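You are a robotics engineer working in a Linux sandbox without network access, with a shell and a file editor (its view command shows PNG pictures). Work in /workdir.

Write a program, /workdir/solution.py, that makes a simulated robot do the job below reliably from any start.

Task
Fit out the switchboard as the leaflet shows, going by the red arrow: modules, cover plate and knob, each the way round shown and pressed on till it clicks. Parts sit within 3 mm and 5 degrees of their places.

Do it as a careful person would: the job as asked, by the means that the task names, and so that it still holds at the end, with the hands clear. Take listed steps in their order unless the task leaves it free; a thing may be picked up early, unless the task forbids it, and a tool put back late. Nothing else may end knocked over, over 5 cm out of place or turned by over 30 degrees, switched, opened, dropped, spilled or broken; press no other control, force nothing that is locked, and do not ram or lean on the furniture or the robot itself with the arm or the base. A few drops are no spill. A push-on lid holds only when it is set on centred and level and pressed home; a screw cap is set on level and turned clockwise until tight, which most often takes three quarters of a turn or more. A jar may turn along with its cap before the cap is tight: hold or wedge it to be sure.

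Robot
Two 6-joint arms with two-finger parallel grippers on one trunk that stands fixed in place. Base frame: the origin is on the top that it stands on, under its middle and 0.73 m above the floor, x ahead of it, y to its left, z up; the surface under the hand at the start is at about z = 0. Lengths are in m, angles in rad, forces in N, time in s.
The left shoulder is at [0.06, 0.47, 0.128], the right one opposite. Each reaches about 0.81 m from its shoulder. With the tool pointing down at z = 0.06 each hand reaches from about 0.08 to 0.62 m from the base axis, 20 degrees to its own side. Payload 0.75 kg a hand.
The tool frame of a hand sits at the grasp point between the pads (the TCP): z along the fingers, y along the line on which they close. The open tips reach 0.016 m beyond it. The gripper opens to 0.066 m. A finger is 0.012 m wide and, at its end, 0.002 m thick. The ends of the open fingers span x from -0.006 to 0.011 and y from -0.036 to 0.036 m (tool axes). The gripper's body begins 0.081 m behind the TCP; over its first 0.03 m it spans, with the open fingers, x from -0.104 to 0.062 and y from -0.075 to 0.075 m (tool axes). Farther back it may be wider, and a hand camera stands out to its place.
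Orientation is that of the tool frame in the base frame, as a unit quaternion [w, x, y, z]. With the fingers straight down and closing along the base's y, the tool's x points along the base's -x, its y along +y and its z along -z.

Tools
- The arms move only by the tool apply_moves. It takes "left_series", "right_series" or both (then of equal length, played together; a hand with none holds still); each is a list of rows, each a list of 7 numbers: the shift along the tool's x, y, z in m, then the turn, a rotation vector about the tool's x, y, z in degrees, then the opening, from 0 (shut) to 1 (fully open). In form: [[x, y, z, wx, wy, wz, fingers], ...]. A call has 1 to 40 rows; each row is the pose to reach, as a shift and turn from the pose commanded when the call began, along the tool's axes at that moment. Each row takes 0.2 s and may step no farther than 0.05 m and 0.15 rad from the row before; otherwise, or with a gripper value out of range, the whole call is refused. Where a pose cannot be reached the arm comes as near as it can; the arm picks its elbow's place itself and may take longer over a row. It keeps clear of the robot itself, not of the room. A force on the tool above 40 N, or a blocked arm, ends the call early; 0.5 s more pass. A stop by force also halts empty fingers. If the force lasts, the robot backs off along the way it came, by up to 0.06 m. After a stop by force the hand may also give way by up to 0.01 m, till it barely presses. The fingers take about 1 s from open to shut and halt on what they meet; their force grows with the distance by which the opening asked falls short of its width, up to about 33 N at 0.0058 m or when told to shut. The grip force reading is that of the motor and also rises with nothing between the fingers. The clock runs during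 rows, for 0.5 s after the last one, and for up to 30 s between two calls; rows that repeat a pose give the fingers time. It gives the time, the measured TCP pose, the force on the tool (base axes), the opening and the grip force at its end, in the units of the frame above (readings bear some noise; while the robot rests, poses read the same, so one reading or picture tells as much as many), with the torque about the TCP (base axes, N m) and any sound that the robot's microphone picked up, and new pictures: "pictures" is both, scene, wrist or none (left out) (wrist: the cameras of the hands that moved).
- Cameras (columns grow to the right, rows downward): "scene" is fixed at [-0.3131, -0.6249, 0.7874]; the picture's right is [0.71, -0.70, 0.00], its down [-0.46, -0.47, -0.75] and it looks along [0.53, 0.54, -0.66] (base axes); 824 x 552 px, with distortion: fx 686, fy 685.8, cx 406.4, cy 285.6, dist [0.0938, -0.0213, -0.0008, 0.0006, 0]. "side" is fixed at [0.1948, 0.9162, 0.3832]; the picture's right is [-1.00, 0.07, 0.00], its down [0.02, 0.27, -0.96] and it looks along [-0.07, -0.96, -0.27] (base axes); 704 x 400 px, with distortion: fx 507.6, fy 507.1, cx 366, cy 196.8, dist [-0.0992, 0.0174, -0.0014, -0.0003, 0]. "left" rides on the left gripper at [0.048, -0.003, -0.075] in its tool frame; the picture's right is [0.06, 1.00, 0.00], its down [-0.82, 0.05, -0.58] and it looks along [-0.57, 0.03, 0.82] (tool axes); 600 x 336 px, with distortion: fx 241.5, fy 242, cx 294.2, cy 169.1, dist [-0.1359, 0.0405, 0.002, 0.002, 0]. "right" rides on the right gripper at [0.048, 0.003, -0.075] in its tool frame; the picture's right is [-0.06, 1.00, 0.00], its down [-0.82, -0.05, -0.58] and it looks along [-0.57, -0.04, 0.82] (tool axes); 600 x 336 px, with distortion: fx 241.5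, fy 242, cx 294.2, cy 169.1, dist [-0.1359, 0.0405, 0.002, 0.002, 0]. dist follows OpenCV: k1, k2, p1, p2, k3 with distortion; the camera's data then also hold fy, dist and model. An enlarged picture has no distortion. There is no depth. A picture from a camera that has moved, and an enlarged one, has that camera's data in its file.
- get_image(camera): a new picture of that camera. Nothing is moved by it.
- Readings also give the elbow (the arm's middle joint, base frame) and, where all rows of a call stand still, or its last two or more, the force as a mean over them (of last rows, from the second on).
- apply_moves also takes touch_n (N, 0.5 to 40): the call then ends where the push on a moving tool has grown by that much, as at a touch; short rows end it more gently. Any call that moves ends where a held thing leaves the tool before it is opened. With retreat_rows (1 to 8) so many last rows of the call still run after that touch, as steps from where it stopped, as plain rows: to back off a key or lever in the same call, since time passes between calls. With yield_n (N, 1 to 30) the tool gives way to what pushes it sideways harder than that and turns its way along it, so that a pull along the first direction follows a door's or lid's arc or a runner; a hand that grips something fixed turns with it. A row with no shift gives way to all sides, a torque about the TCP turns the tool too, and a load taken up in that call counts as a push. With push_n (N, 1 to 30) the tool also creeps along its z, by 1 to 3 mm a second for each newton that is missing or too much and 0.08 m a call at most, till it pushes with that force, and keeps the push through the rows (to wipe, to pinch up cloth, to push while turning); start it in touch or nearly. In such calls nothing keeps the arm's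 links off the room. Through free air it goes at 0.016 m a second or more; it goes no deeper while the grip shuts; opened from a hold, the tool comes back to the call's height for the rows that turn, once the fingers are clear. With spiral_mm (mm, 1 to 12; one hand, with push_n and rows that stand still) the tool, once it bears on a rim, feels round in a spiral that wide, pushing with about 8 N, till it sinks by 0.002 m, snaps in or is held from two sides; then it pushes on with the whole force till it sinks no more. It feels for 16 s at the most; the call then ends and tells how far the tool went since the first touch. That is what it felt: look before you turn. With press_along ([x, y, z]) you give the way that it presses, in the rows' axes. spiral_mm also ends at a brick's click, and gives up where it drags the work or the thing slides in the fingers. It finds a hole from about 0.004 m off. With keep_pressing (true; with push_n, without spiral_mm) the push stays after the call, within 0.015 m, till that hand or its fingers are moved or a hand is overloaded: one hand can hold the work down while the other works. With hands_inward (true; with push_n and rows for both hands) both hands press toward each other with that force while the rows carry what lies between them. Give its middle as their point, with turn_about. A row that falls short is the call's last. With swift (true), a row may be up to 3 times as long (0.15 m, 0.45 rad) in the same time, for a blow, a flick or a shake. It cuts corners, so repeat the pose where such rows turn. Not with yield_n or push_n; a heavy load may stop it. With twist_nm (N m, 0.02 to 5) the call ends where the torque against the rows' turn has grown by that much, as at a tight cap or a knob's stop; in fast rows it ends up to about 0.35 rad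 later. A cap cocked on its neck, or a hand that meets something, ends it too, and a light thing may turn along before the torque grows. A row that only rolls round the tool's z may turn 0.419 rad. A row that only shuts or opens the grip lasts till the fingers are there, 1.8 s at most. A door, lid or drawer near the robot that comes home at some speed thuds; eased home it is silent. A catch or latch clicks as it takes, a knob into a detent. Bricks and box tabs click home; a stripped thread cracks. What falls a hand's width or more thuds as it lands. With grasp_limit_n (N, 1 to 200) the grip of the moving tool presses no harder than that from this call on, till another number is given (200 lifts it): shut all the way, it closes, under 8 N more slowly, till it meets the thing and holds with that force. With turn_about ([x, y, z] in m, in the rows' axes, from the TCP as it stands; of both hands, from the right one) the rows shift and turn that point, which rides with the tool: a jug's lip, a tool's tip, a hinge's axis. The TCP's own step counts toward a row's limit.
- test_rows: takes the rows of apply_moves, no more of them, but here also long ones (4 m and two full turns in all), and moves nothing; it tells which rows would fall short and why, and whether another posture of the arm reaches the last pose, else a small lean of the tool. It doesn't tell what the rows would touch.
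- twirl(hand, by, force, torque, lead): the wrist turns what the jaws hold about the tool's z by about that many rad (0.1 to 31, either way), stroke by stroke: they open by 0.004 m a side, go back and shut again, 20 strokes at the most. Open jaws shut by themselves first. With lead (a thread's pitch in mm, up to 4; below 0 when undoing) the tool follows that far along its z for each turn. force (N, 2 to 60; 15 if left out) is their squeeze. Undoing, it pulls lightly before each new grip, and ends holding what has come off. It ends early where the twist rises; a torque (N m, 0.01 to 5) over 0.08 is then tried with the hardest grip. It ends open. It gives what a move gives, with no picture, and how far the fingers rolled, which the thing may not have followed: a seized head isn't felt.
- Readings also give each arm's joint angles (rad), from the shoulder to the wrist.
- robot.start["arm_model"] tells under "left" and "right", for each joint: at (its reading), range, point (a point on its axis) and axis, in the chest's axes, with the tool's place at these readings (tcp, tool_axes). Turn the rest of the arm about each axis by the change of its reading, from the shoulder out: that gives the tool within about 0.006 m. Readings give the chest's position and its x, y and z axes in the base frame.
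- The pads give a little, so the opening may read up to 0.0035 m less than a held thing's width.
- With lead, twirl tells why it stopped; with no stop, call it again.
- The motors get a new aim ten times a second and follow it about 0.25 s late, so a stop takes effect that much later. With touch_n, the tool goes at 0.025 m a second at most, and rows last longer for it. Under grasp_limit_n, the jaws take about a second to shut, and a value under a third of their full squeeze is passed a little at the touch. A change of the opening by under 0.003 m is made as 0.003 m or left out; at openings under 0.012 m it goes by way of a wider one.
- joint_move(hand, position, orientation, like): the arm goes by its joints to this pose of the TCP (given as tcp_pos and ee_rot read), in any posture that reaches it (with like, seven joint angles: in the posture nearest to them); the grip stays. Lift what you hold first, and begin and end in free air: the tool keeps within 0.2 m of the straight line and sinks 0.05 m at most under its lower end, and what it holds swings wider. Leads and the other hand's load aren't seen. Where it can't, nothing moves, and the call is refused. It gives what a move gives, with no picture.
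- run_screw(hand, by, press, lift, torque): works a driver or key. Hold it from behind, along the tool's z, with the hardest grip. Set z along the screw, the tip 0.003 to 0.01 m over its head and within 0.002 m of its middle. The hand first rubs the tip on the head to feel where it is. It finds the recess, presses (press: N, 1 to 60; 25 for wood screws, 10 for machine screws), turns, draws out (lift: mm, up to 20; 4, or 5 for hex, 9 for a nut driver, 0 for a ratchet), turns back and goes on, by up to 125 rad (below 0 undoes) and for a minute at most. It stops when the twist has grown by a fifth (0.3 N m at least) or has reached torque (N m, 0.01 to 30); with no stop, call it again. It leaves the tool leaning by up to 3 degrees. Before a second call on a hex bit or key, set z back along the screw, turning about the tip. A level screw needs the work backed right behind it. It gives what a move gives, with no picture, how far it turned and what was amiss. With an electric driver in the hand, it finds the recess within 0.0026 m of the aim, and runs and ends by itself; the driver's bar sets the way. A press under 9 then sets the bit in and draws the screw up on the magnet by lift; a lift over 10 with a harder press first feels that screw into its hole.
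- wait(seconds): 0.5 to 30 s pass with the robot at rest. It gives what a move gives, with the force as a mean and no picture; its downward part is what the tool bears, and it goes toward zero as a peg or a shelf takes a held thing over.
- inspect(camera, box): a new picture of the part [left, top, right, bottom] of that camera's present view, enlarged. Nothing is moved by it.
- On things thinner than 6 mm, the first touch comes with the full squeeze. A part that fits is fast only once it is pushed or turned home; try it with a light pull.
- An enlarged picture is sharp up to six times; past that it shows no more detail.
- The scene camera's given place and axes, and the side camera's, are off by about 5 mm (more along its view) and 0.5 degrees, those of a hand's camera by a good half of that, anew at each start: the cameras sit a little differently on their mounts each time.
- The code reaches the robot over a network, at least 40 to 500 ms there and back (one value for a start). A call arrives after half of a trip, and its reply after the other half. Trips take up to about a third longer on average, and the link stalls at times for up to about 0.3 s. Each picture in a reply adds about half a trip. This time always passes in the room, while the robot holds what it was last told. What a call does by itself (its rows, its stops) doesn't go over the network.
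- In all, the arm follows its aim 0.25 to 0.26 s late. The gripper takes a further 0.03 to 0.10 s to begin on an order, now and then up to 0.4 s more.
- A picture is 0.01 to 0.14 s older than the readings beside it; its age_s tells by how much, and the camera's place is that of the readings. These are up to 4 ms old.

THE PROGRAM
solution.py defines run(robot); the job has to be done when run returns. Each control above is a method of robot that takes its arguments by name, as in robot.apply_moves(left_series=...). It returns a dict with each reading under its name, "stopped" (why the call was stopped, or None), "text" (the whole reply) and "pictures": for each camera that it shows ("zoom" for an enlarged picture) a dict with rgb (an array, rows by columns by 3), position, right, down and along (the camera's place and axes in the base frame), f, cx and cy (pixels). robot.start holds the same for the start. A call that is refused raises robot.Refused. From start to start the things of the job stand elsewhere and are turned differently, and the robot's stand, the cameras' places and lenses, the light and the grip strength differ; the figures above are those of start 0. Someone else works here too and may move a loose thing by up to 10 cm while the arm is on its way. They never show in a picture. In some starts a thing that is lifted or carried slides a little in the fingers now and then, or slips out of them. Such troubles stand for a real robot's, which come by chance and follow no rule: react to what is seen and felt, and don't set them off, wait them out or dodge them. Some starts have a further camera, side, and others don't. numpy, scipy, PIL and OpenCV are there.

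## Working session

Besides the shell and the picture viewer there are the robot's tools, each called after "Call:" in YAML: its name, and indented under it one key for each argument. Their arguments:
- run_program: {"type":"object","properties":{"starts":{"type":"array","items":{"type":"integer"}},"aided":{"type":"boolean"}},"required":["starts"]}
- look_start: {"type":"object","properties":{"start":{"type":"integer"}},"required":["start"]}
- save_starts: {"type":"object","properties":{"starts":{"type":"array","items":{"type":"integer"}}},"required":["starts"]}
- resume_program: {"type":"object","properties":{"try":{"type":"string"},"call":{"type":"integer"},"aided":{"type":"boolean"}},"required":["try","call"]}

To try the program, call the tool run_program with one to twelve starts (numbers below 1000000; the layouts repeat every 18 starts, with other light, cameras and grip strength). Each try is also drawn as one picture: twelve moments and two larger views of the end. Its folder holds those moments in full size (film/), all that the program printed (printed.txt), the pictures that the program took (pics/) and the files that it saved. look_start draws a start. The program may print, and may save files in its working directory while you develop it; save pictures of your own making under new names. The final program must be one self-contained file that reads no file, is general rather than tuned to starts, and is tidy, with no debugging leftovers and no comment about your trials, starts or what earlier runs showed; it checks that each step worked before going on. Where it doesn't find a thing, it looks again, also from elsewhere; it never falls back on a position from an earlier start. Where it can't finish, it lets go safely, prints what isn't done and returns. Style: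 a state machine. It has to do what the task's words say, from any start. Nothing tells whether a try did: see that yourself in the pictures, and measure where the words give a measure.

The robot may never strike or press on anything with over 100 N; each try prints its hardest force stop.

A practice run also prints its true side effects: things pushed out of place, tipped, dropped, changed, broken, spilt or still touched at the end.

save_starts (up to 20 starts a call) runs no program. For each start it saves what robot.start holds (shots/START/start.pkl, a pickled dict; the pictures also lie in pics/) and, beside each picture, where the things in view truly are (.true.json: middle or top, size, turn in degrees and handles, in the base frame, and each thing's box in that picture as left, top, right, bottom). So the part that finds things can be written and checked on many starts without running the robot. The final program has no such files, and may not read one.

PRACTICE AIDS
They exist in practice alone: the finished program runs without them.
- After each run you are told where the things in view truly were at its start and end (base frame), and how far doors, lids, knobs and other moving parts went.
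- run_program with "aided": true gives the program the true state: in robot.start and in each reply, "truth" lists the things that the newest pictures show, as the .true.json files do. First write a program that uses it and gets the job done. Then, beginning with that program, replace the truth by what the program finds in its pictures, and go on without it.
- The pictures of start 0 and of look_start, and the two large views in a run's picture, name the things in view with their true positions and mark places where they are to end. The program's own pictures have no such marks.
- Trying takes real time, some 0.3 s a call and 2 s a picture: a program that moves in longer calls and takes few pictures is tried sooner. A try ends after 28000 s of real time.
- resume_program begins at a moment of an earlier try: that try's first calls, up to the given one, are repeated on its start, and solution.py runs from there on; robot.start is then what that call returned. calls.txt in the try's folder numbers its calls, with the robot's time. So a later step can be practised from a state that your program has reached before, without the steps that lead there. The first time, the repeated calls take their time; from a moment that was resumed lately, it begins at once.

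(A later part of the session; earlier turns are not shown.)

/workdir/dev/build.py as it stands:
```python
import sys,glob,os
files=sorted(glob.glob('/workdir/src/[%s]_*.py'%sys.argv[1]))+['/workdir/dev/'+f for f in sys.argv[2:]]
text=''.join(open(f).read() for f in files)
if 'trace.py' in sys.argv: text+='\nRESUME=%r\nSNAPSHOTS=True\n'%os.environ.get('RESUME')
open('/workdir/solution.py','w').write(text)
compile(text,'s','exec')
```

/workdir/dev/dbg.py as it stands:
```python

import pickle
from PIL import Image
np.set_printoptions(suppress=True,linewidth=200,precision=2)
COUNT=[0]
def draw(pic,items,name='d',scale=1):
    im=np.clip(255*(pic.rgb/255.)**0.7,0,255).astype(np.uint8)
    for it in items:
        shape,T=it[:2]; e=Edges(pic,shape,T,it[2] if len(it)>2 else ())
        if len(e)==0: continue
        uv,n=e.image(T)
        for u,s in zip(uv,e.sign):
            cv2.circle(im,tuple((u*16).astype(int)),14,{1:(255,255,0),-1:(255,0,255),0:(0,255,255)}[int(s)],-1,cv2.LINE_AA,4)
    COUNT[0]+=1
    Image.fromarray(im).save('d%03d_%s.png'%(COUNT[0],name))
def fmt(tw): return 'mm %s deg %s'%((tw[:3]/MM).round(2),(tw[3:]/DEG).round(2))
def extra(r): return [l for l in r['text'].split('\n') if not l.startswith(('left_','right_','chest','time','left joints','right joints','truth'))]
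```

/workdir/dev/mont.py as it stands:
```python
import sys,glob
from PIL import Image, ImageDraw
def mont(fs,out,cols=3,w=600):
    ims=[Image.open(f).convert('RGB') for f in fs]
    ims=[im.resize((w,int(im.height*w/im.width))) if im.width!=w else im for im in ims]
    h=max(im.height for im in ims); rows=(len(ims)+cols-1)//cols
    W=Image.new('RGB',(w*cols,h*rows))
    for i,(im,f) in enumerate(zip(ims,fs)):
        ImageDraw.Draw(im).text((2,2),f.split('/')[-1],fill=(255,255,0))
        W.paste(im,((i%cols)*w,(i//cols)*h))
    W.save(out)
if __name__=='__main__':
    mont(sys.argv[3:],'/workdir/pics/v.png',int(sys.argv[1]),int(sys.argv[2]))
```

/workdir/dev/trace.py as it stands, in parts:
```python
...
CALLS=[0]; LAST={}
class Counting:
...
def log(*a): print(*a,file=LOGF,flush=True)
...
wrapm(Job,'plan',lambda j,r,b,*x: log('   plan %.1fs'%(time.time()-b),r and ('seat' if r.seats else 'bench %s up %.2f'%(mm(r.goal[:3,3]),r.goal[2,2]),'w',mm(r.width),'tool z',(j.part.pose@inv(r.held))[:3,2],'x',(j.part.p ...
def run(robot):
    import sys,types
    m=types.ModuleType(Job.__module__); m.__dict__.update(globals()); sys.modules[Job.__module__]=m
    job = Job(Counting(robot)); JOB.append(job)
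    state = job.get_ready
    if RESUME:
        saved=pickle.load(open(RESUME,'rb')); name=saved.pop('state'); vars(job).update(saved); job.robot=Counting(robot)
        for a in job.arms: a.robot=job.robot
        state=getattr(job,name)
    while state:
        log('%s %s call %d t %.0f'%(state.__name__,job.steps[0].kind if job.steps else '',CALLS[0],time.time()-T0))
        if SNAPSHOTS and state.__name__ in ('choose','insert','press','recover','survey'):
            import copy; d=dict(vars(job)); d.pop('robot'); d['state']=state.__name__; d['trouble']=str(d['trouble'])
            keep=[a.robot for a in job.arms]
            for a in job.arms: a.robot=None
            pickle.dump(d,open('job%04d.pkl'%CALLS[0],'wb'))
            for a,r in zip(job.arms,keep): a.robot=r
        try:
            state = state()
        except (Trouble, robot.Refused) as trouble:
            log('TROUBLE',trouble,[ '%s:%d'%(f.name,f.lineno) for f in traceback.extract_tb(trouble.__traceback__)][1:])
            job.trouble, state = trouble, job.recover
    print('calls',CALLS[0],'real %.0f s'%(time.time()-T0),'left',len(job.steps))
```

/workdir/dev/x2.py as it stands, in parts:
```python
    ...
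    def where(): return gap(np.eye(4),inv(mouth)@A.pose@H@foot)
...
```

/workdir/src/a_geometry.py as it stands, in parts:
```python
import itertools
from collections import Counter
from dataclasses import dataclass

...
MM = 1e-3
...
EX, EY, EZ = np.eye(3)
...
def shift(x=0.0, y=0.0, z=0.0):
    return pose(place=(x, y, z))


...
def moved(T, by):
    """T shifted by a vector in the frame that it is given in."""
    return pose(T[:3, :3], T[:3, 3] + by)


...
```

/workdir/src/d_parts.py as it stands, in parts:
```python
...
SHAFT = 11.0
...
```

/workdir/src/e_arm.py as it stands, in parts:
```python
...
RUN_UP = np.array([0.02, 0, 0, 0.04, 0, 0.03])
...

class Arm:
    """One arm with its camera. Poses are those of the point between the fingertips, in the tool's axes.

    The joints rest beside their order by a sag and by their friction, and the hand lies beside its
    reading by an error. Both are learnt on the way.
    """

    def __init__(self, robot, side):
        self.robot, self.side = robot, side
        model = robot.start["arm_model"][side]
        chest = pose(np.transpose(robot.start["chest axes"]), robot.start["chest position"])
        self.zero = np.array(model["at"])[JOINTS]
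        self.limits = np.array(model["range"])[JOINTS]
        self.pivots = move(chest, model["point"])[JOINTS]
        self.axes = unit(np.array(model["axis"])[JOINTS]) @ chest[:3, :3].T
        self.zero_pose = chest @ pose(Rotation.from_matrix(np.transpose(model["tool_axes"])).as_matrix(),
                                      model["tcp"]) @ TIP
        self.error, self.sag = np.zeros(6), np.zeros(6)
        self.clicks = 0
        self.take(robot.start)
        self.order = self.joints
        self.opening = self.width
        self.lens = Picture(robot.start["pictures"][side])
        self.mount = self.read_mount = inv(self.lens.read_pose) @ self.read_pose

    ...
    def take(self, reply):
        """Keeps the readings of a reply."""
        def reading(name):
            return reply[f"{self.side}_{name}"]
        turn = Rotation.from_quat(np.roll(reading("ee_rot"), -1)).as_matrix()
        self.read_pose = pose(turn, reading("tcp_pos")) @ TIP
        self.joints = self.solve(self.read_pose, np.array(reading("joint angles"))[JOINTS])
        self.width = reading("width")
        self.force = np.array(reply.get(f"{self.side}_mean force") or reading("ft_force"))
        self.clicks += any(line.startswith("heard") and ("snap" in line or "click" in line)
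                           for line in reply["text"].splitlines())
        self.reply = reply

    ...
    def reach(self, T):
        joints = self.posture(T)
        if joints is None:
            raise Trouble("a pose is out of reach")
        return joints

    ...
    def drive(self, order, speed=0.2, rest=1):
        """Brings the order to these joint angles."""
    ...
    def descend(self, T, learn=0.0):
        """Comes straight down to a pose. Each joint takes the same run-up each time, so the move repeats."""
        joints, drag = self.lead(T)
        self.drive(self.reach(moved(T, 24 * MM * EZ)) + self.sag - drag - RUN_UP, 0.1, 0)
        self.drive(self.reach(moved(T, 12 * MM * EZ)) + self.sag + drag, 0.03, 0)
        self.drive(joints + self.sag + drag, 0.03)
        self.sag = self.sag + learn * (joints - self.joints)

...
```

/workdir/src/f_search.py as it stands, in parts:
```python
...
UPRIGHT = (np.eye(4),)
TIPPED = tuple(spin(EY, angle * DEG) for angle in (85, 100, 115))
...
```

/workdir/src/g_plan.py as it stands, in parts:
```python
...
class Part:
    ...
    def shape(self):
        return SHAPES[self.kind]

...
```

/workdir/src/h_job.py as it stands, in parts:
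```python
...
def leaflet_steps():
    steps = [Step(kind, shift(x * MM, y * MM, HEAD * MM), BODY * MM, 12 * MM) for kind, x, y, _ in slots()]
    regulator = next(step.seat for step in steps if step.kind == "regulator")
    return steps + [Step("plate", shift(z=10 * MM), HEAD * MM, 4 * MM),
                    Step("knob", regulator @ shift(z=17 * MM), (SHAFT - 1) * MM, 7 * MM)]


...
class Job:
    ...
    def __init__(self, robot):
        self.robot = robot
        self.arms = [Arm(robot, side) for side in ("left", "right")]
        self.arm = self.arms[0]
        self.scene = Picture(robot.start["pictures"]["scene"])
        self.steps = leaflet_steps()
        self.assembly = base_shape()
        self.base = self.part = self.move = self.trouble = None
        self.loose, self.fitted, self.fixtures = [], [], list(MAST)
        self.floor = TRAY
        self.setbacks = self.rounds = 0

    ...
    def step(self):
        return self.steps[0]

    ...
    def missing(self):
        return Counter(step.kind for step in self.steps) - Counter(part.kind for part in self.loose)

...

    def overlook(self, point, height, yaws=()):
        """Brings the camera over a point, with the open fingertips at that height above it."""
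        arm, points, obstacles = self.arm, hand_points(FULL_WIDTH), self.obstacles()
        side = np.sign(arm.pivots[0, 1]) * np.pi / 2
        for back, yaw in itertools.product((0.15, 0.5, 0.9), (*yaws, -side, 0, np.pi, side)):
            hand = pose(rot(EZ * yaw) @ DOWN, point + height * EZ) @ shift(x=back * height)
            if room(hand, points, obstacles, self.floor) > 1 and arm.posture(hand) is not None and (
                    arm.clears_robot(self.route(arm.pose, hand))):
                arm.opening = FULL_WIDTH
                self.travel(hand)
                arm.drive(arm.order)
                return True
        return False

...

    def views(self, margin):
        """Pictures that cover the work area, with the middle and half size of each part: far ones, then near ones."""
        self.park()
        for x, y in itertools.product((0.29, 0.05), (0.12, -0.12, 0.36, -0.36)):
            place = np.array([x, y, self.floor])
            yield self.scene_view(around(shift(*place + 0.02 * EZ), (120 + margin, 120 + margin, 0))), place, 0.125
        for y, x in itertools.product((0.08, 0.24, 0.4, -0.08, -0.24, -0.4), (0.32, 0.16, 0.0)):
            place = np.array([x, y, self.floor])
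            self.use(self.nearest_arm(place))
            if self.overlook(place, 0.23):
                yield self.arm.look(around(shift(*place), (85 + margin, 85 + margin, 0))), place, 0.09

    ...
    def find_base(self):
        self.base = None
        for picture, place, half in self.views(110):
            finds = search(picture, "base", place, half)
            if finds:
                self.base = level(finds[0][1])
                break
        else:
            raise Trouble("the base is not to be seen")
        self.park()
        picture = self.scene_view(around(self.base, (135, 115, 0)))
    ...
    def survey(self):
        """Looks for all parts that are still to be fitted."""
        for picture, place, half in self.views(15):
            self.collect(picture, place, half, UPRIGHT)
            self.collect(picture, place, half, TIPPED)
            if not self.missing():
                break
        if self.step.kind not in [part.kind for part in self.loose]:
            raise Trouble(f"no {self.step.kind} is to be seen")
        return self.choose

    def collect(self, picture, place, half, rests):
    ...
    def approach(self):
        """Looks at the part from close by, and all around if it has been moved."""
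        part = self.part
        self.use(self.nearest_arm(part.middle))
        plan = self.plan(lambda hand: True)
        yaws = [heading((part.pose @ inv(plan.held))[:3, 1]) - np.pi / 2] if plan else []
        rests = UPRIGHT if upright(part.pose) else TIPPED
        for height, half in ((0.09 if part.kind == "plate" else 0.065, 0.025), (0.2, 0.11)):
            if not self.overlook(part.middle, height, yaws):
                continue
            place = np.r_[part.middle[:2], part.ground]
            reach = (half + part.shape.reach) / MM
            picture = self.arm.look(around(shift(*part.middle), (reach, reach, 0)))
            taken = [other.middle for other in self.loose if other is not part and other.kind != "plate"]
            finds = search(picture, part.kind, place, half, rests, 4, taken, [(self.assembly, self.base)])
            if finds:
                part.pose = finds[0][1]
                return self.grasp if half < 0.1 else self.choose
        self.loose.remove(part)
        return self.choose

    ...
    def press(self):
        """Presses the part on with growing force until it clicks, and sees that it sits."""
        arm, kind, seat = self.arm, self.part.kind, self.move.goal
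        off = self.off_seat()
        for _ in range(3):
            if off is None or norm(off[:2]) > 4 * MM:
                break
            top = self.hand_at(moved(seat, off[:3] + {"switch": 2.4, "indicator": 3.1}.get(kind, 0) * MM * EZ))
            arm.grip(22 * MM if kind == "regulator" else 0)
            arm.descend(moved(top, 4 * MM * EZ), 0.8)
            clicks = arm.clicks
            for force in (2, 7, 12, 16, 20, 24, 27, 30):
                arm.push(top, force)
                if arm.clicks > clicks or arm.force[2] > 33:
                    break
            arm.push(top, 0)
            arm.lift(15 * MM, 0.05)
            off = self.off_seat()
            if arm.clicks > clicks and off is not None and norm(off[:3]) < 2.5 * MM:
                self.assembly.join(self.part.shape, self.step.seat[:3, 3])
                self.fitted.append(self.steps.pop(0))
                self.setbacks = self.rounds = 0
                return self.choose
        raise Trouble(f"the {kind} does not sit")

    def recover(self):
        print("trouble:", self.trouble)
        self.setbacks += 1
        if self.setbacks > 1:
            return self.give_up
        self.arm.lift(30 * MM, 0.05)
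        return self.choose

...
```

```bash
cd /workdir; tail -n +150 runs/015_start3/trace.txt | grep -v -e settle -e '   plan' | cut -c1-130 | grep -v 'see .* q0.[89]'
```

```text
   ! ['heard: pop']
   ! ['heard: snap']
   descend 0.6 [ 0.4 -0.5  3.7] [ 0.1 -0.   0. ] F[ 1. -1.  3.]
   descend 0.6 [-0.7  0.4  3.1] [-0.1  0.1  0.3] F[ 1. -2.  3.]
   descend 0 [ 0.1 -0.3 -2.5] [-0.1 -0.2 -0.1] F[ 1. -2.  4.]
   sink [  0.   -0.2 -11.6] [ 0.  -0.1  0.1] F[-0. -0.  3.]
   grip 52.0 52.0
press switch call 289 t 239
   off mm [-0.09 -0.07  1.33] deg [-0.61 -0.18 -0.08]
   grip 0.0 0.0
   descend 0.8 mm [ 0.33 -1.5   3.66] deg [-0.54 -0.47 -0.18]
   push 2 [-0.9 -1.  -0.1] [ 0. -2.  6.]
   push 7 [-1.  -0.9 -0.3] [-0.  0.  9.]
   push 12 [-1.2 -0.9 -0.6] [-0. -2. 15.]
   ! ['heard: snap']
   push 16 [-0.5 -0.5 -1.3] [-0.  1. 18.]
   push 0 [-0.4  0.1 -1.1] [-2.  6.  1.]
   off mm [0.05 0.04 0.2 ] deg [-0.58 -0.21 -0.02]
choose regulator call 305 t 252
approach regulator call 305 t 252
   search 54 regulator [('0.93', 136.3, 175.7, 33.8, -90, 0)]
grasp regulator call 311 t 256
   grip 0.0 43.8
insert regulator call 321 t 262
   see 58 regulator q0.76 v0.83 mm [-0.67 -0.04 -0.22] deg [ 0.01 -0.03  0.01]
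   see 59 assembly q0.79 v0.31 mm [-0.14 -0.06  0.01] deg [-0.14 -0.02  0.04]
   descend 1.0 [-0.1 -1.2  7. ] [-0.2 -0.3  0.2] F[ 1. -4.  3.]
   see 60 regulator q0.75 v0.83 mm [-0.44  0.26 -0.2 ] deg [ 0.14 -0.21 -0.01]
   descend 0.6 [0.6 0.2 6.4] [ 0.3 -0.2 -0.1] F[ 0. -3.  2.]
   descend 0 [ 0.2  0.4 -3.7] [ 0.  -0.  -0.1] F[ 1. -2.  3.]
   sink [  0.6   0.3 -10.8] [ 0.  -0.  -0.1] F[ 1. -2.  4.]
   grip 52.0 52.0
press regulator call 341 t 280
   off mm [ 0.36 -0.41  1.45] deg [ 0.47 -0.04 -0.13]
   grip 22.0 22.0
   descend 0.8 mm [-0.9  -1.19  3.21] deg [-0.6  -0.2   0.23]
   push 2 [-0.6  0.3 -0.1] [-0. -2.  5.]
   push 7 [-0.6  0.7 -0.4] [-2.  5.  8.]
   push 12 [-0.6  0.5 -0.6] [ 1. -5. 17.]
   ! ['heard: snap']
   push 16 [-1.   0.5 -1.1] [-1.  3. 17.]
   push 0 [-0.9  0.5 -1. ] [ 1. -6.  9.]
   off mm [ 0.07 -0.14  0.17] deg [ 0.51 -0.05 -0.32]
choose indicator call 357 t 293
approach indicator call 357 t 293
   search 64 indicator [('0.87', 313.9, 303.4, 32.9, 90, 1)]
grasp indicator call 363 t 298
   grip 0.0 43.8
insert indicator call 373 t 305
   descend 1.0 [-0.4 -0.5  6.4] [0.  0.1 0.1] F[ 1. -2.  3.]
   descend 0.6 [0.3 0.4 3.8] [-0.2 -0.  -0.1] F[ 0. -1.  2.]
   descend 0 [ 0.5 -0.  -4.5] [ 0.4 -0.1  0.1] F[ 0. -1.  3.]
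   sink [ -0.   -0.2 -11.3] [ 0.3 -0.   0.1] F[ 1. -1.  4.]
   grip 52.0 52.0
press indicator call 393 t 325
   off mm [-0.18 -0.57  1.3 ] deg [ 0.46 -0.01 -1.06]
   grip 0.0 0.0
   descend 0.8 mm [-0.34 -0.99  2.91] deg [-0.42 -0.04  0.2 ]
   push 2 [-0.2 -0.3  0. ] [-0. -1.  5.]
   push 7 [-0.1 -0.2 -0.3] [-1.  2. 11.]
   push 12 [-0.1 -0.2 -0.5] [-0. -1. 15.]
   ! ['heard: snap']
   push 16 [ 0.1 -0.3 -1.4] [ 1. -3. 18.]
   push 0 [ 0.1 -0.3 -1.2] [-1.  0.  5.]
   off mm [ 0.1  -0.28  0.04] deg [ 0.35 -0.   -1.02]
choose socket call 409 t 338
approach socket call 409 t 339
   search 74 socket [('0.90', 136.6, 255.7, 33.1, -90, 0)]
grasp socket call 415 t 342
   grip 0.0 43.8
insert socket call 425 t 349
   see 79 assembly q0.67 v0.53 mm [-0.27  0.32  0.04] deg [0.32 0.26 0.19]
   descend 1.0 [ 1.4 -0.8  5.7] [ 0.1 -0.   0.2] F[ 0. -1.  4.]
   see 81 assembly q0.63 v0.52 mm [-0.13  0.15  0.16] deg [-0.12 -0.12 -0.05]
   ! ['heard: pop']
   descend 0.6 [ 0.3 -0.1  5.1] [-0.3 -0.1  0.1] F[-0. -2.  3.]
   descend 0 [ 0.1 -0.1 -3.6] [ 0.1 -0.  -0.1] F[ 0. -2.  4.]
   sink [ 1.4 -0.1 -6.1] [ 0.  -0.4 -0. ] F[ 0. -1. 13.]
   grip 52.0 52.0
press socket call 445 t 370
   see 82 assembly q0.66 v0.61 mm [ 0.02 -0.2   0.19] deg [ 0.07  0.11 -0.02]
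   off mm [ 0.31 -0.62  0.9 ] deg [ 0.   -0.09 -0.65]
   grip 0.0 0.0
   descend 0.8 mm [-0.29 -1.5   3.3 ] deg [-0.31 -0.04 -0.03]
   push 2 [-0.3 -0.2 -0.2] [ 0. -2.  6.]
   push 7 [-0.4 -0.  -0.4] [-1.  1. 11.]
   push 12 [-0.5  0.1 -0.6] [-0. -0. 16.]
   ! ['heard: snap']
   push 16 [-0.8  0.  -1.1] [ 0. -4. 19.]
   push 0 [-0.7  0.1 -1. ] [-1. -1.  5.]
   see 83 assembly q0.70 v0.62 mm [ 0.25 -0.28 -0.25] deg [ 0.08 -0.09 -0.13]
   off mm [-0.03 -0.15 -0.18] deg [-0.06 -0.05 -0.56]
choose charger call 461 t 385
approach charger call 461 t 385
   search 84 charger []
   search 85 charger []
choose charger call 472 t 394
survey charger call 472 t 394
   search 86 charger [('0.84', 106.0, -185.2, 35.7, -90, 1)]
choose charger call 479 t 406
approach charger call 479 t 406
   search 87 charger [('0.91', 104.5, -184.1, 34.7, -91, 1)]
grasp charger call 484 t 410
   grip 0.0 43.8
insert charger call 494 t 416
   see 92 assembly q0.77 v0.44 mm [0.52 0.01 1.32] deg [ 0.1   0.1  -0.37]
   descend 1.0 [-0.8  0.3  6.9] [-0.2 -0.  -0.5] F[0. 1. 2.]
   see 93 charger q0.79 v0.88 mm [-1.55 -0.57  0.13] deg [-0.05 -0.16  0.  ]
   see 94 assembly q0.69 v0.42 mm [ 0.3  -0.13  0.32] deg [-0.06 -0.11 -0.16]
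   descend 0.6 [0.8 0.4 3.4] [0.2 0.  0. ] F[0. 1. 3.]
   descend 0.6 [-0.3 -0.5  3.5] [-0.2 -0.   0. ] F[ 1. -0.  2.]
   descend 0 [ 0.4  0.9 -3.2] [0.2 0.  0.2] F[1. 1. 4.]
   sink [ -0.    1.4 -11. ] [0.2 0.2 0. ] F[2. 2. 3.]
   grip 52.0 52.0
press charger call 517 t 439
   see 95 assembly q0.79 v0.57 mm [-0.49  0.05 -0.71] deg [0.02 0.08 0.2 ]
   off mm [-0.18  0.14  0.99] deg [ 0.9  -0.3  -0.23]
   grip 0.0 0.0
   descend 0.8 mm [-0.23  0.47  2.32] deg [0.53 0.2  0.06]
   push 2 [-0.1  0.2  0.4] [0. 1. 7.]
   push 7 [0.1 0.1 0.2] [-0.  1. 10.]
   push 12 [ 0.1 -0.2 -0.1] [-1. -1. 14.]
   ! ['heard: snap']
   push 16 [-0.  -0.5 -0.6] [-0.  2. 19.]
   push 0 [-0.2 -0.4 -0.4] [-0. -2.  5.]
   see 96 assembly q0.78 v0.56 mm [-0.16 -0.11 -0.01] deg [-0.   -0.01  0.01]
   off mm [-0.09  0.1  -0.2 ] deg [ 0.78 -0.5   0.03]
choose blank call 533 t 453
approach blank call 533 t 453
   search 97 blank [('0.81', 228.5, 302.1, 31.4, 90, 1)]
grasp blank call 540 t 458
   see 98 blank q0.79 v1.00 mm [-0.37 -0.01  0.69] deg [-0.59  0.11 -0.09]
   see 99 blank q0.75 v1.00 mm [-0.28 -0.51 -0.03] deg [ 0.09  0.03 -0.01]
   grip 0.0 43.8
insert blank call 550 t 465
   see 101 blank q0.79 v0.81 mm [-0.2   0.28  0.11] deg [ 0.33  0.12 -0.19]
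   descend 1.0 [-0.2 -0.3  8.2] [-0.3 -0.2 -0. ] F[ 0. -3.  3.]
   see 103 blank q0.77 v0.80 mm [-0.8  -0.28 -1.17] deg [ 0.08 -0.93  0.17]
   see 104 assembly q0.76 v0.31 mm [-0.18 -0.35 -0.12] deg [-0.21 -0.05 -0.01]
   descend 0.6 [-0.6  0.3  4.4] [0.2 0.3 0. ] F[ 1. -2.  3.]
   descend 0.6 [-0.1 -0.2  4.1] [0.1 0.  0. ] F[ 0. -2.  2.]
   descend 0 [-0.5 -0.  -4.4] [-0.1  0.1  0. ] F[-0. -2.  3.]
   sink [ -0.6  -0.3 -12. ] [-0.1  0.1  0.2] F[ 0. -2.  3.]
   grip 52.0 52.0
press blank call 573 t 486
   off mm [ 0.09 -0.36  0.91] deg [ 0.07 -0.03  0.17]
   grip 0.0 0.0
   descend 0.8 mm [-0.43 -0.99  2.01] deg [-0.41 -0.09 -0.15]
   push 2 [-0.5 -0.4 -0.2] [ 0. -3.  6.]
   push 7 [-0.6  0.  -0.5] [-1.  4.  9.]
   push 12 [-0.5 -0.2 -0.6] [-0. -2. 15.]
   ! ['heard: snap']
   push 16 [-0.7 -0.5 -1.4] [-1.  4. 16.]
   push 0 [-0.6 -0.5 -1.3] [ 0. -1.  5.]
   off mm [ 0.06 -0.26 -0.37] deg [ 0.23 -0.07  0.09]
choose plate call 589 t 500
approach plate call 589 t 500
   search 107 plate []
   search 108 plate [('0.86', 255.2, -236.4, 28.3, -89, 2), ('0.73', 255.5, -261.3, 27.5, -89, 2)]
choose plate call 601 t 509
approach plate call 601 t 509
   search 109 plate []
   search 110 plate [('0.85', 255.2, -236.1, 28.5, -89, 2), ('0.73', 255.6, -261.0, 27.7, -89, 2)]
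choose plate call 609 t 513
approach plate call 609 t 514
   search 111 plate []
   search 112 plate [('0.85', 255.4, -235.9, 28.5, -89, 2), ('0.73', 255.7, -260.9, 27.8, -89, 2)]
choose plate call 617 t 519
approach plate call 617 t 519
   search 113 plate []
   search 114 plate [('0.85', 255.1, -236.0, 28.6, -89, 2), ('0.73', 255.4, -260.9, 27.8, -89, 2)]
choose plate call 625 t 523
approach plate call 625 t 523
   search 115 plate []
   search 116 plate [('0.86', 255.1, -236.1, 28.5, -89, 2)]
choose plate call 633 t 527
approach plate call 633 t 528
   search 117 plate []
   search 118 plate [('0.85', 255.3, -235.9, 28.5, -89, 2), ('0.73', 255.7, -260.9, 27.7, -89, 2)]
choose plate call 641 t 535
approach plate call 641 t 535
   search 119 plate []
   search 120 plate [('0.86', 255.2, -235.9, 28.6, -89, 2)]
choose plate call 649 t 540
approach plate call 649 t 540
   search 121 plate []
   search 122 plate [('0.86', 255.3, -235.7, 28.6, -89, 2), ('0.73', 255.6, -260.7, 27.8, -89, 2)]
choose plate call 657 t 545
approach plate call 657 t 545
   search 123 plate [('0.69', 256.8, -237.1, 27.6, -90, 2)]
grasp plate call 661 t 547
   grip 0.0 26.2
   see 126 plate q0.79 v0.33 mm [-0.81 -4.89  0.59] deg [ 0.13 -0.53 -0.31]
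insert plate call 671 t 554
   see 128 assembly q0.73 v0.30 mm [0.63 0.53 0.43] deg [0.03 0.04 0.04]
   descend 1.0 [0.1 0.5 6. ] [-0.2  0.2 -0.4] F[0. 2. 2.]
   see 130 assembly q0.72 v0.24 mm [ 0.42 -0.26  0.45] deg [ 0.01  0.05 -0.04]
   descend 0.6 [-0.4 -0.4  4.2] [ 0.2 -0.1  0.3] F[0. 1. 2.]
   descend 0 [-0.6  0.6 -3.7] [ 0.2  0.1 -0.2] F[1. 2. 1.]
   grip 30.8 31.2
press plate call 690 t 571
   see 131 assembly q0.67 v0.46 mm [-0.77  0.26 -0.15] deg [0.58 0.54 0.4 ]
   off mm [-0.39  0.01  0.7 ] deg [-0.31 -0.8  -0.07]
   grip 0.0 0.0
   descend 0.8 mm [-0.23  0.4   2.65] deg [ 0.39  0.23 -0.54]
   push 2 [ 1.4 -0.7  0.3] [0. 1. 7.]
   push 7 [ 1.5 -0.5  0.2] [ 0.  0. 11.]
   push 12 [ 1.7 -0.5 -0. ] [ 1.  3. 17.]
   push 16 [ 1.8 -0.6 -0.2] [-1. -1. 18.]
   push 20 [ 1.7 -0.5 -0.3] [-1. -2. 20.]
   ! ['heard: snap']
   push 24 [ 1.5 -0.9 -0.7] [-2. -4. 25.]
   push 0 [ 1.2 -0.8 -0.4] [-1. -5.  2.]
   see 132 assembly q0.71 v0.42 mm [-0.01  0.02  0.37] deg [-0.13  0.28 -0.02]
   off mm [-0.25  0.03 -0.68] deg [-0.12 -1.06  0.13]
choose knob call 708 t 588
approach knob call 708 t 588
   search 133 knob [('0.93', 102.7, -268.0, 20.2, -90, 1)]
grasp knob call 714 t 592
   grip 0.0 25.8
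insert knob call 724 t 599
   see 138 assembly q0.79 v0.44 mm [-0.11  1.7  -0.72] deg [ 0.01 -0.76 -0.19]
   descend 1.0 [-0.9  0.2  5.3] [-0.5 -0.1 -0.5] F[1. 1. 3.]
   descend 0.6 [ 0.2 -1.   4.3] [ 0.2 -0.2 -0.2] F[1. 1. 2.]
   descend 0.6 [-0.3  0.4  4.5] [0.1 0.2 0.2] F[0. 1. 3.]
   descend 0 [ 0.   0.7 -3.9] [-0.2  0.   0. ] F[1. 0. 3.]
   sink [-0.1  0.7 -6.6] [-0.2  0.   0. ] F[1. 1. 3.]
   grip 33.8 33.6
press knob call 747 t 621
   see 141 assembly q0.74 v0.72 mm [-0.73 -0.44 -0.33] deg [0.04 0.05 0.32]
   off mm [ 0.42  0.57 -0.4 ] deg [-0.83  0.68 -0.65]
   grip 0.0 0.0
   descend 0.8 mm [ 0.05 -0.33  0.97] deg [-0.04  0.18 -0.37]
   push 2 [0.4 0.2 1.1] [ 0.  1. 11.]
   push 7 [0.4 0.1 1. ] [-0. -1. 14.]
   ! ['heard: snap']
   push 12 [ 0.1 -0.5 -0.2] [-1. -1. 17.]
   push 0 [-0.1 -0.4 -0.1] [-1. -3.  5.]
   see 142 assembly q0.76 v0.75 mm [ 0.04  0.05 -0.15] deg [-0.01  0.05  0.01]
   off mm [ 0.02  0.21 -1.54] deg [-0.88  0.59 -0.49]
choose  call 762 t 634
finish  call 762 t 634
```

```bash
cd /workdir; R=runs/015_start3; python3 dev/mont.py 3 500 $R/d107* $R/d108* $R/d126* $R/d131* $R/d137* $R/d142*; grep -n -i -e heard $R/calls.txt | head -5; sed -n 215,222p $R/calls.txt | cut -c1-200
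```

```text
215 279.5 s apply_moves
216 279.6 s inspect
217 279.8 s inspect
218 281.1 s apply_moves
219 283.3 s apply_moves
220 284.7 s apply_moves
221 285.8 s apply_moves
222 288.0 s apply_moves
```

View /workdir/pics/v.png

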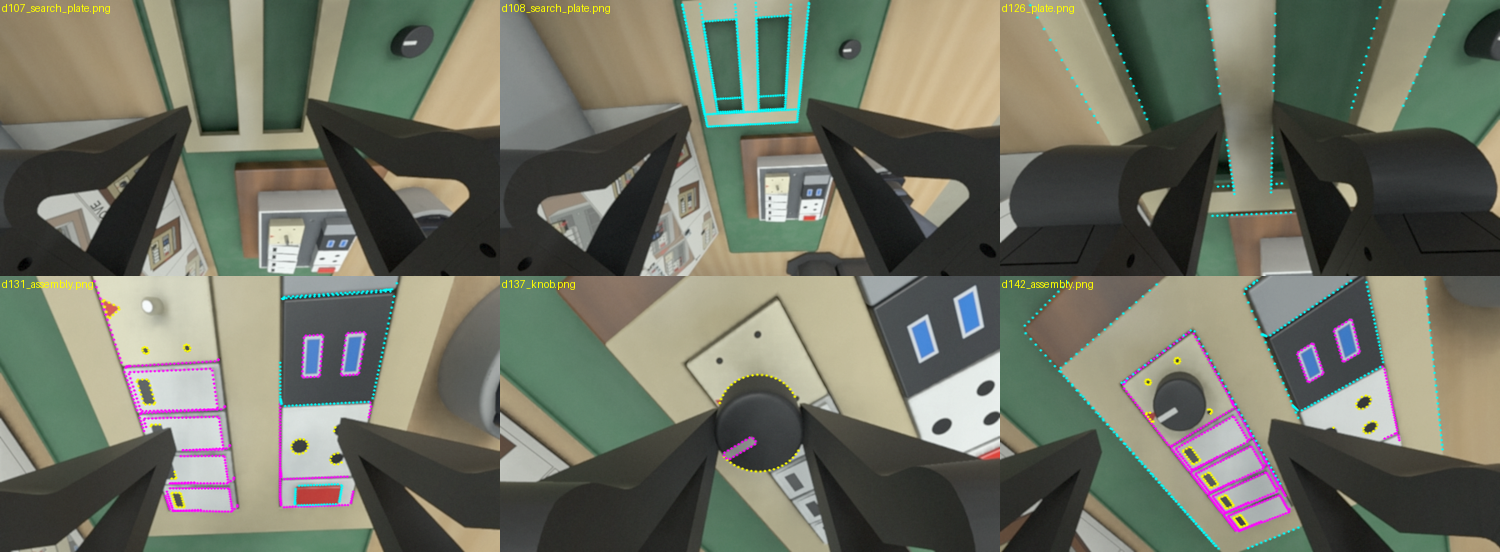

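```bash
cd /workdir; python3 - <<'E'
import re
def sub(f,a,b,n=1):
    s=open(f).read(); assert s.count(a)>=1,(f,a); open(f,'w').write(s.replace(a,b) if n==0 else s.replace(a,b,n))
A='src/e_arm.py'; H='src/h_job.py'
sub('src/a_geometry.py','import itertools\n','import itertools\nimport re\n')
sub(A,'''class Arm:
    """One arm''','''class Listener:
    """The robot's controls, with a count of the sounds that their replies tell of."""

    def __init__(self, robot):
        self.robot, self.start, self.heard = robot, robot.start, Counter()

    def __getattr__(self, name):
        def control(**arguments):
            reply = getattr(self.robot, name)(**arguments)
            for line in reply["text"].splitlines():
                if line.startswith("heard"):
                    self.heard.update(re.findall("[a-z]+", line))
            return reply
        return control

    @property
    def clicks(self):
        return self.heard["snap"] + self.heard["click"]

    @property
    def pops(self):
        return self.heard["pop"]


class Arm:
    """One arm''')
sub(A,"        self.clicks = 0\n","")
sub(A,'''        self.clicks += any(line.startswith("heard") and ("snap" in line or "click" in line)
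                           for line in reply["text"].splitlines())
''','')
sub(A,'''        self.drive(self.reach(moved(T, 24 * MM * EZ)) + self.sag - drag - RUN_UP, 0.1, 0)
        self.drive(self.reach(moved(T, 12 * MM * EZ)) + self.sag + drag, 0.03, 0)
''','''        top = self.reach(moved(T, 34 * MM * EZ)) + self.sag
        self.drive(top + np.where(RUN_UP == 0, -drag, drag), 0.08, 0)
        self.drive(top - drag - RUN_UP, 0.1, 0)
        self.drive(self.reach(moved(T, 24 * MM * EZ)) + self.sag + drag, 0.03, 0)
''')
sub(H,'''        self.robot = robot
        self.arms = [Arm(robot, side)''','''        self.robot = Listener(robot)
        self.arms = [Arm(self.robot, side)''')
sub(H,"arm.clicks","self.robot.clicks",0)
sub(H,'''    def overlook(self, point, height, yaws=()):''','''    def overlook(self, point, height, yaws=(), size=0.0):''')
sub(H,"@ shift(x=back * height)","@ shift(x=back * height + max(0, size - 0.05))")
sub(H,"if not self.overlook(part.middle, height, yaws):","if not self.overlook(part.middle, height, yaws, part.shape.reach):")
sub(H,'''        for picture, place, half in self.views(15):
            self.collect(picture, place, half, UPRIGHT)
            self.collect(picture, place, half, TIPPED)
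            if not self.missing():
                break
''','''        views = []
        for view in self.far_views(15):
            views.append(view)
            self.collect(*view, UPRIGHT)
            if not self.missing():
                break
        for view in views:
            self.collect(*view, TIPPED)
        for view in self.near_views(15):
            self.collect(*view, UPRIGHT)
            self.collect(*view, TIPPED)
''')
sub(H,'''    def views(self, margin):
        """Pictures that cover the work area, with the middle and half size of each part: far ones, then near ones."""
''','''    def far_views(self, margin):
        """Pictures that cover the work area, each with the middle and half size of its patch."""
''')
sub(H,'''        for y, x in itertools.product((0.08, 0.24, 0.4, -0.08, -0.24, -0.4), (0.32, 0.16, 0.0)):
''','''
    def near_views(self, margin):
        """The same from the hands' cameras, for as long as the next part is missing."""
        for y, x in itertools.product((0.08, 0.24, 0.4, -0.08, -0.24, -0.4), (0.32, 0.16, 0.0)):
            if self.base is not None and self.step.kind in [part.kind for part in self.loose]:
                return
''')
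sub(H,"in self.views(110):","in itertools.chain(self.far_views(110), self.near_views(110)):")
sub(H,"(SHAFT - 1) * MM, 7 * MM)","(SHAFT - 0.5) * MM, 7 * MM)")
sub(H,"regulator @ shift(z=17 * MM)","regulator @ shift(z=16.5 * MM)")
sub(H,"        if self.setbacks > 1:","        if self.setbacks > 2:")
T='dev/trace.py'
sub(T,"job.robot=Counting(robot)","job.robot=Listener(Counting(robot))")
sub(T,"            job.trouble, state = trouble, job.recover","""            job.trouble, state = trouble, job.recover
            print('TROUBLE at call',CALLS[0],job.step.kind,trouble); truth(robot,job)""")
sub(T,"def run(robot):","""def truth(robot,job):
    r=robot.get_image(camera='scene'); CALLS[0]+=1
    for t in r.get('truth',[]):
        if job.step.kind in str(t.get('name','')): log('   truth',{k:v for k,v in t.items() if k not in('box','size')})
def run(robot):""")
sub(T,"'left',len(job.steps))","'left',len(job.steps),dict(job.robot.heard))")
E
python3 dev/build.py a-h dbg.py trace.py; python3 -c "
import json;print(json.dumps(json.load(open('/workdir/shots/0/pics/000_scene.true.json')))[:900])"
```

```text
{"time_s": 0.0, "things": [{"name": "switchboard base", "centre": [0.184, 0.005, 0.032], "size": [0.25, 0.21, 0.056], "yaw": -90.0, "tilt": 0, "foot_top_z": [0.004, 0.06], "box": [248, 252, 449, 401]}, {"name": "white switch module", "centre": [0.368, 0.194, 0.016], "size": [0.022, 0.045, 0.034], "yaw": 0.0, "tilt": 116, "foot_top_z": [-0.002, 0.033], "box": [343, 212, 371, 233]}, {"name": "white switch module", "centre": [0.314, 0.245, 0.021], "size": [0.022, 0.045, 0.034], "yaw": -90.0, "tilt": 0, "foot_top_z": [0.004, 0.038], "box": [304, 208, 330, 234]}, {"name": "white switch module", "centre": [0.229, 0.185, 0.021], "size": [0.022, 0.045, 0.034], "yaw": -90.0, "tilt":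 0, "foot_top_z": [0.004, 0.038], "box": [287, 241, 314, 268]}, {"name": "white switch module", "centre": [0.229, 0.245, 0.021], "size": [0.022, 0.045, 0.034], "yaw": -90.0, "tilt": 0, "foot_top_z": [0.004, 0.038], "bo
```

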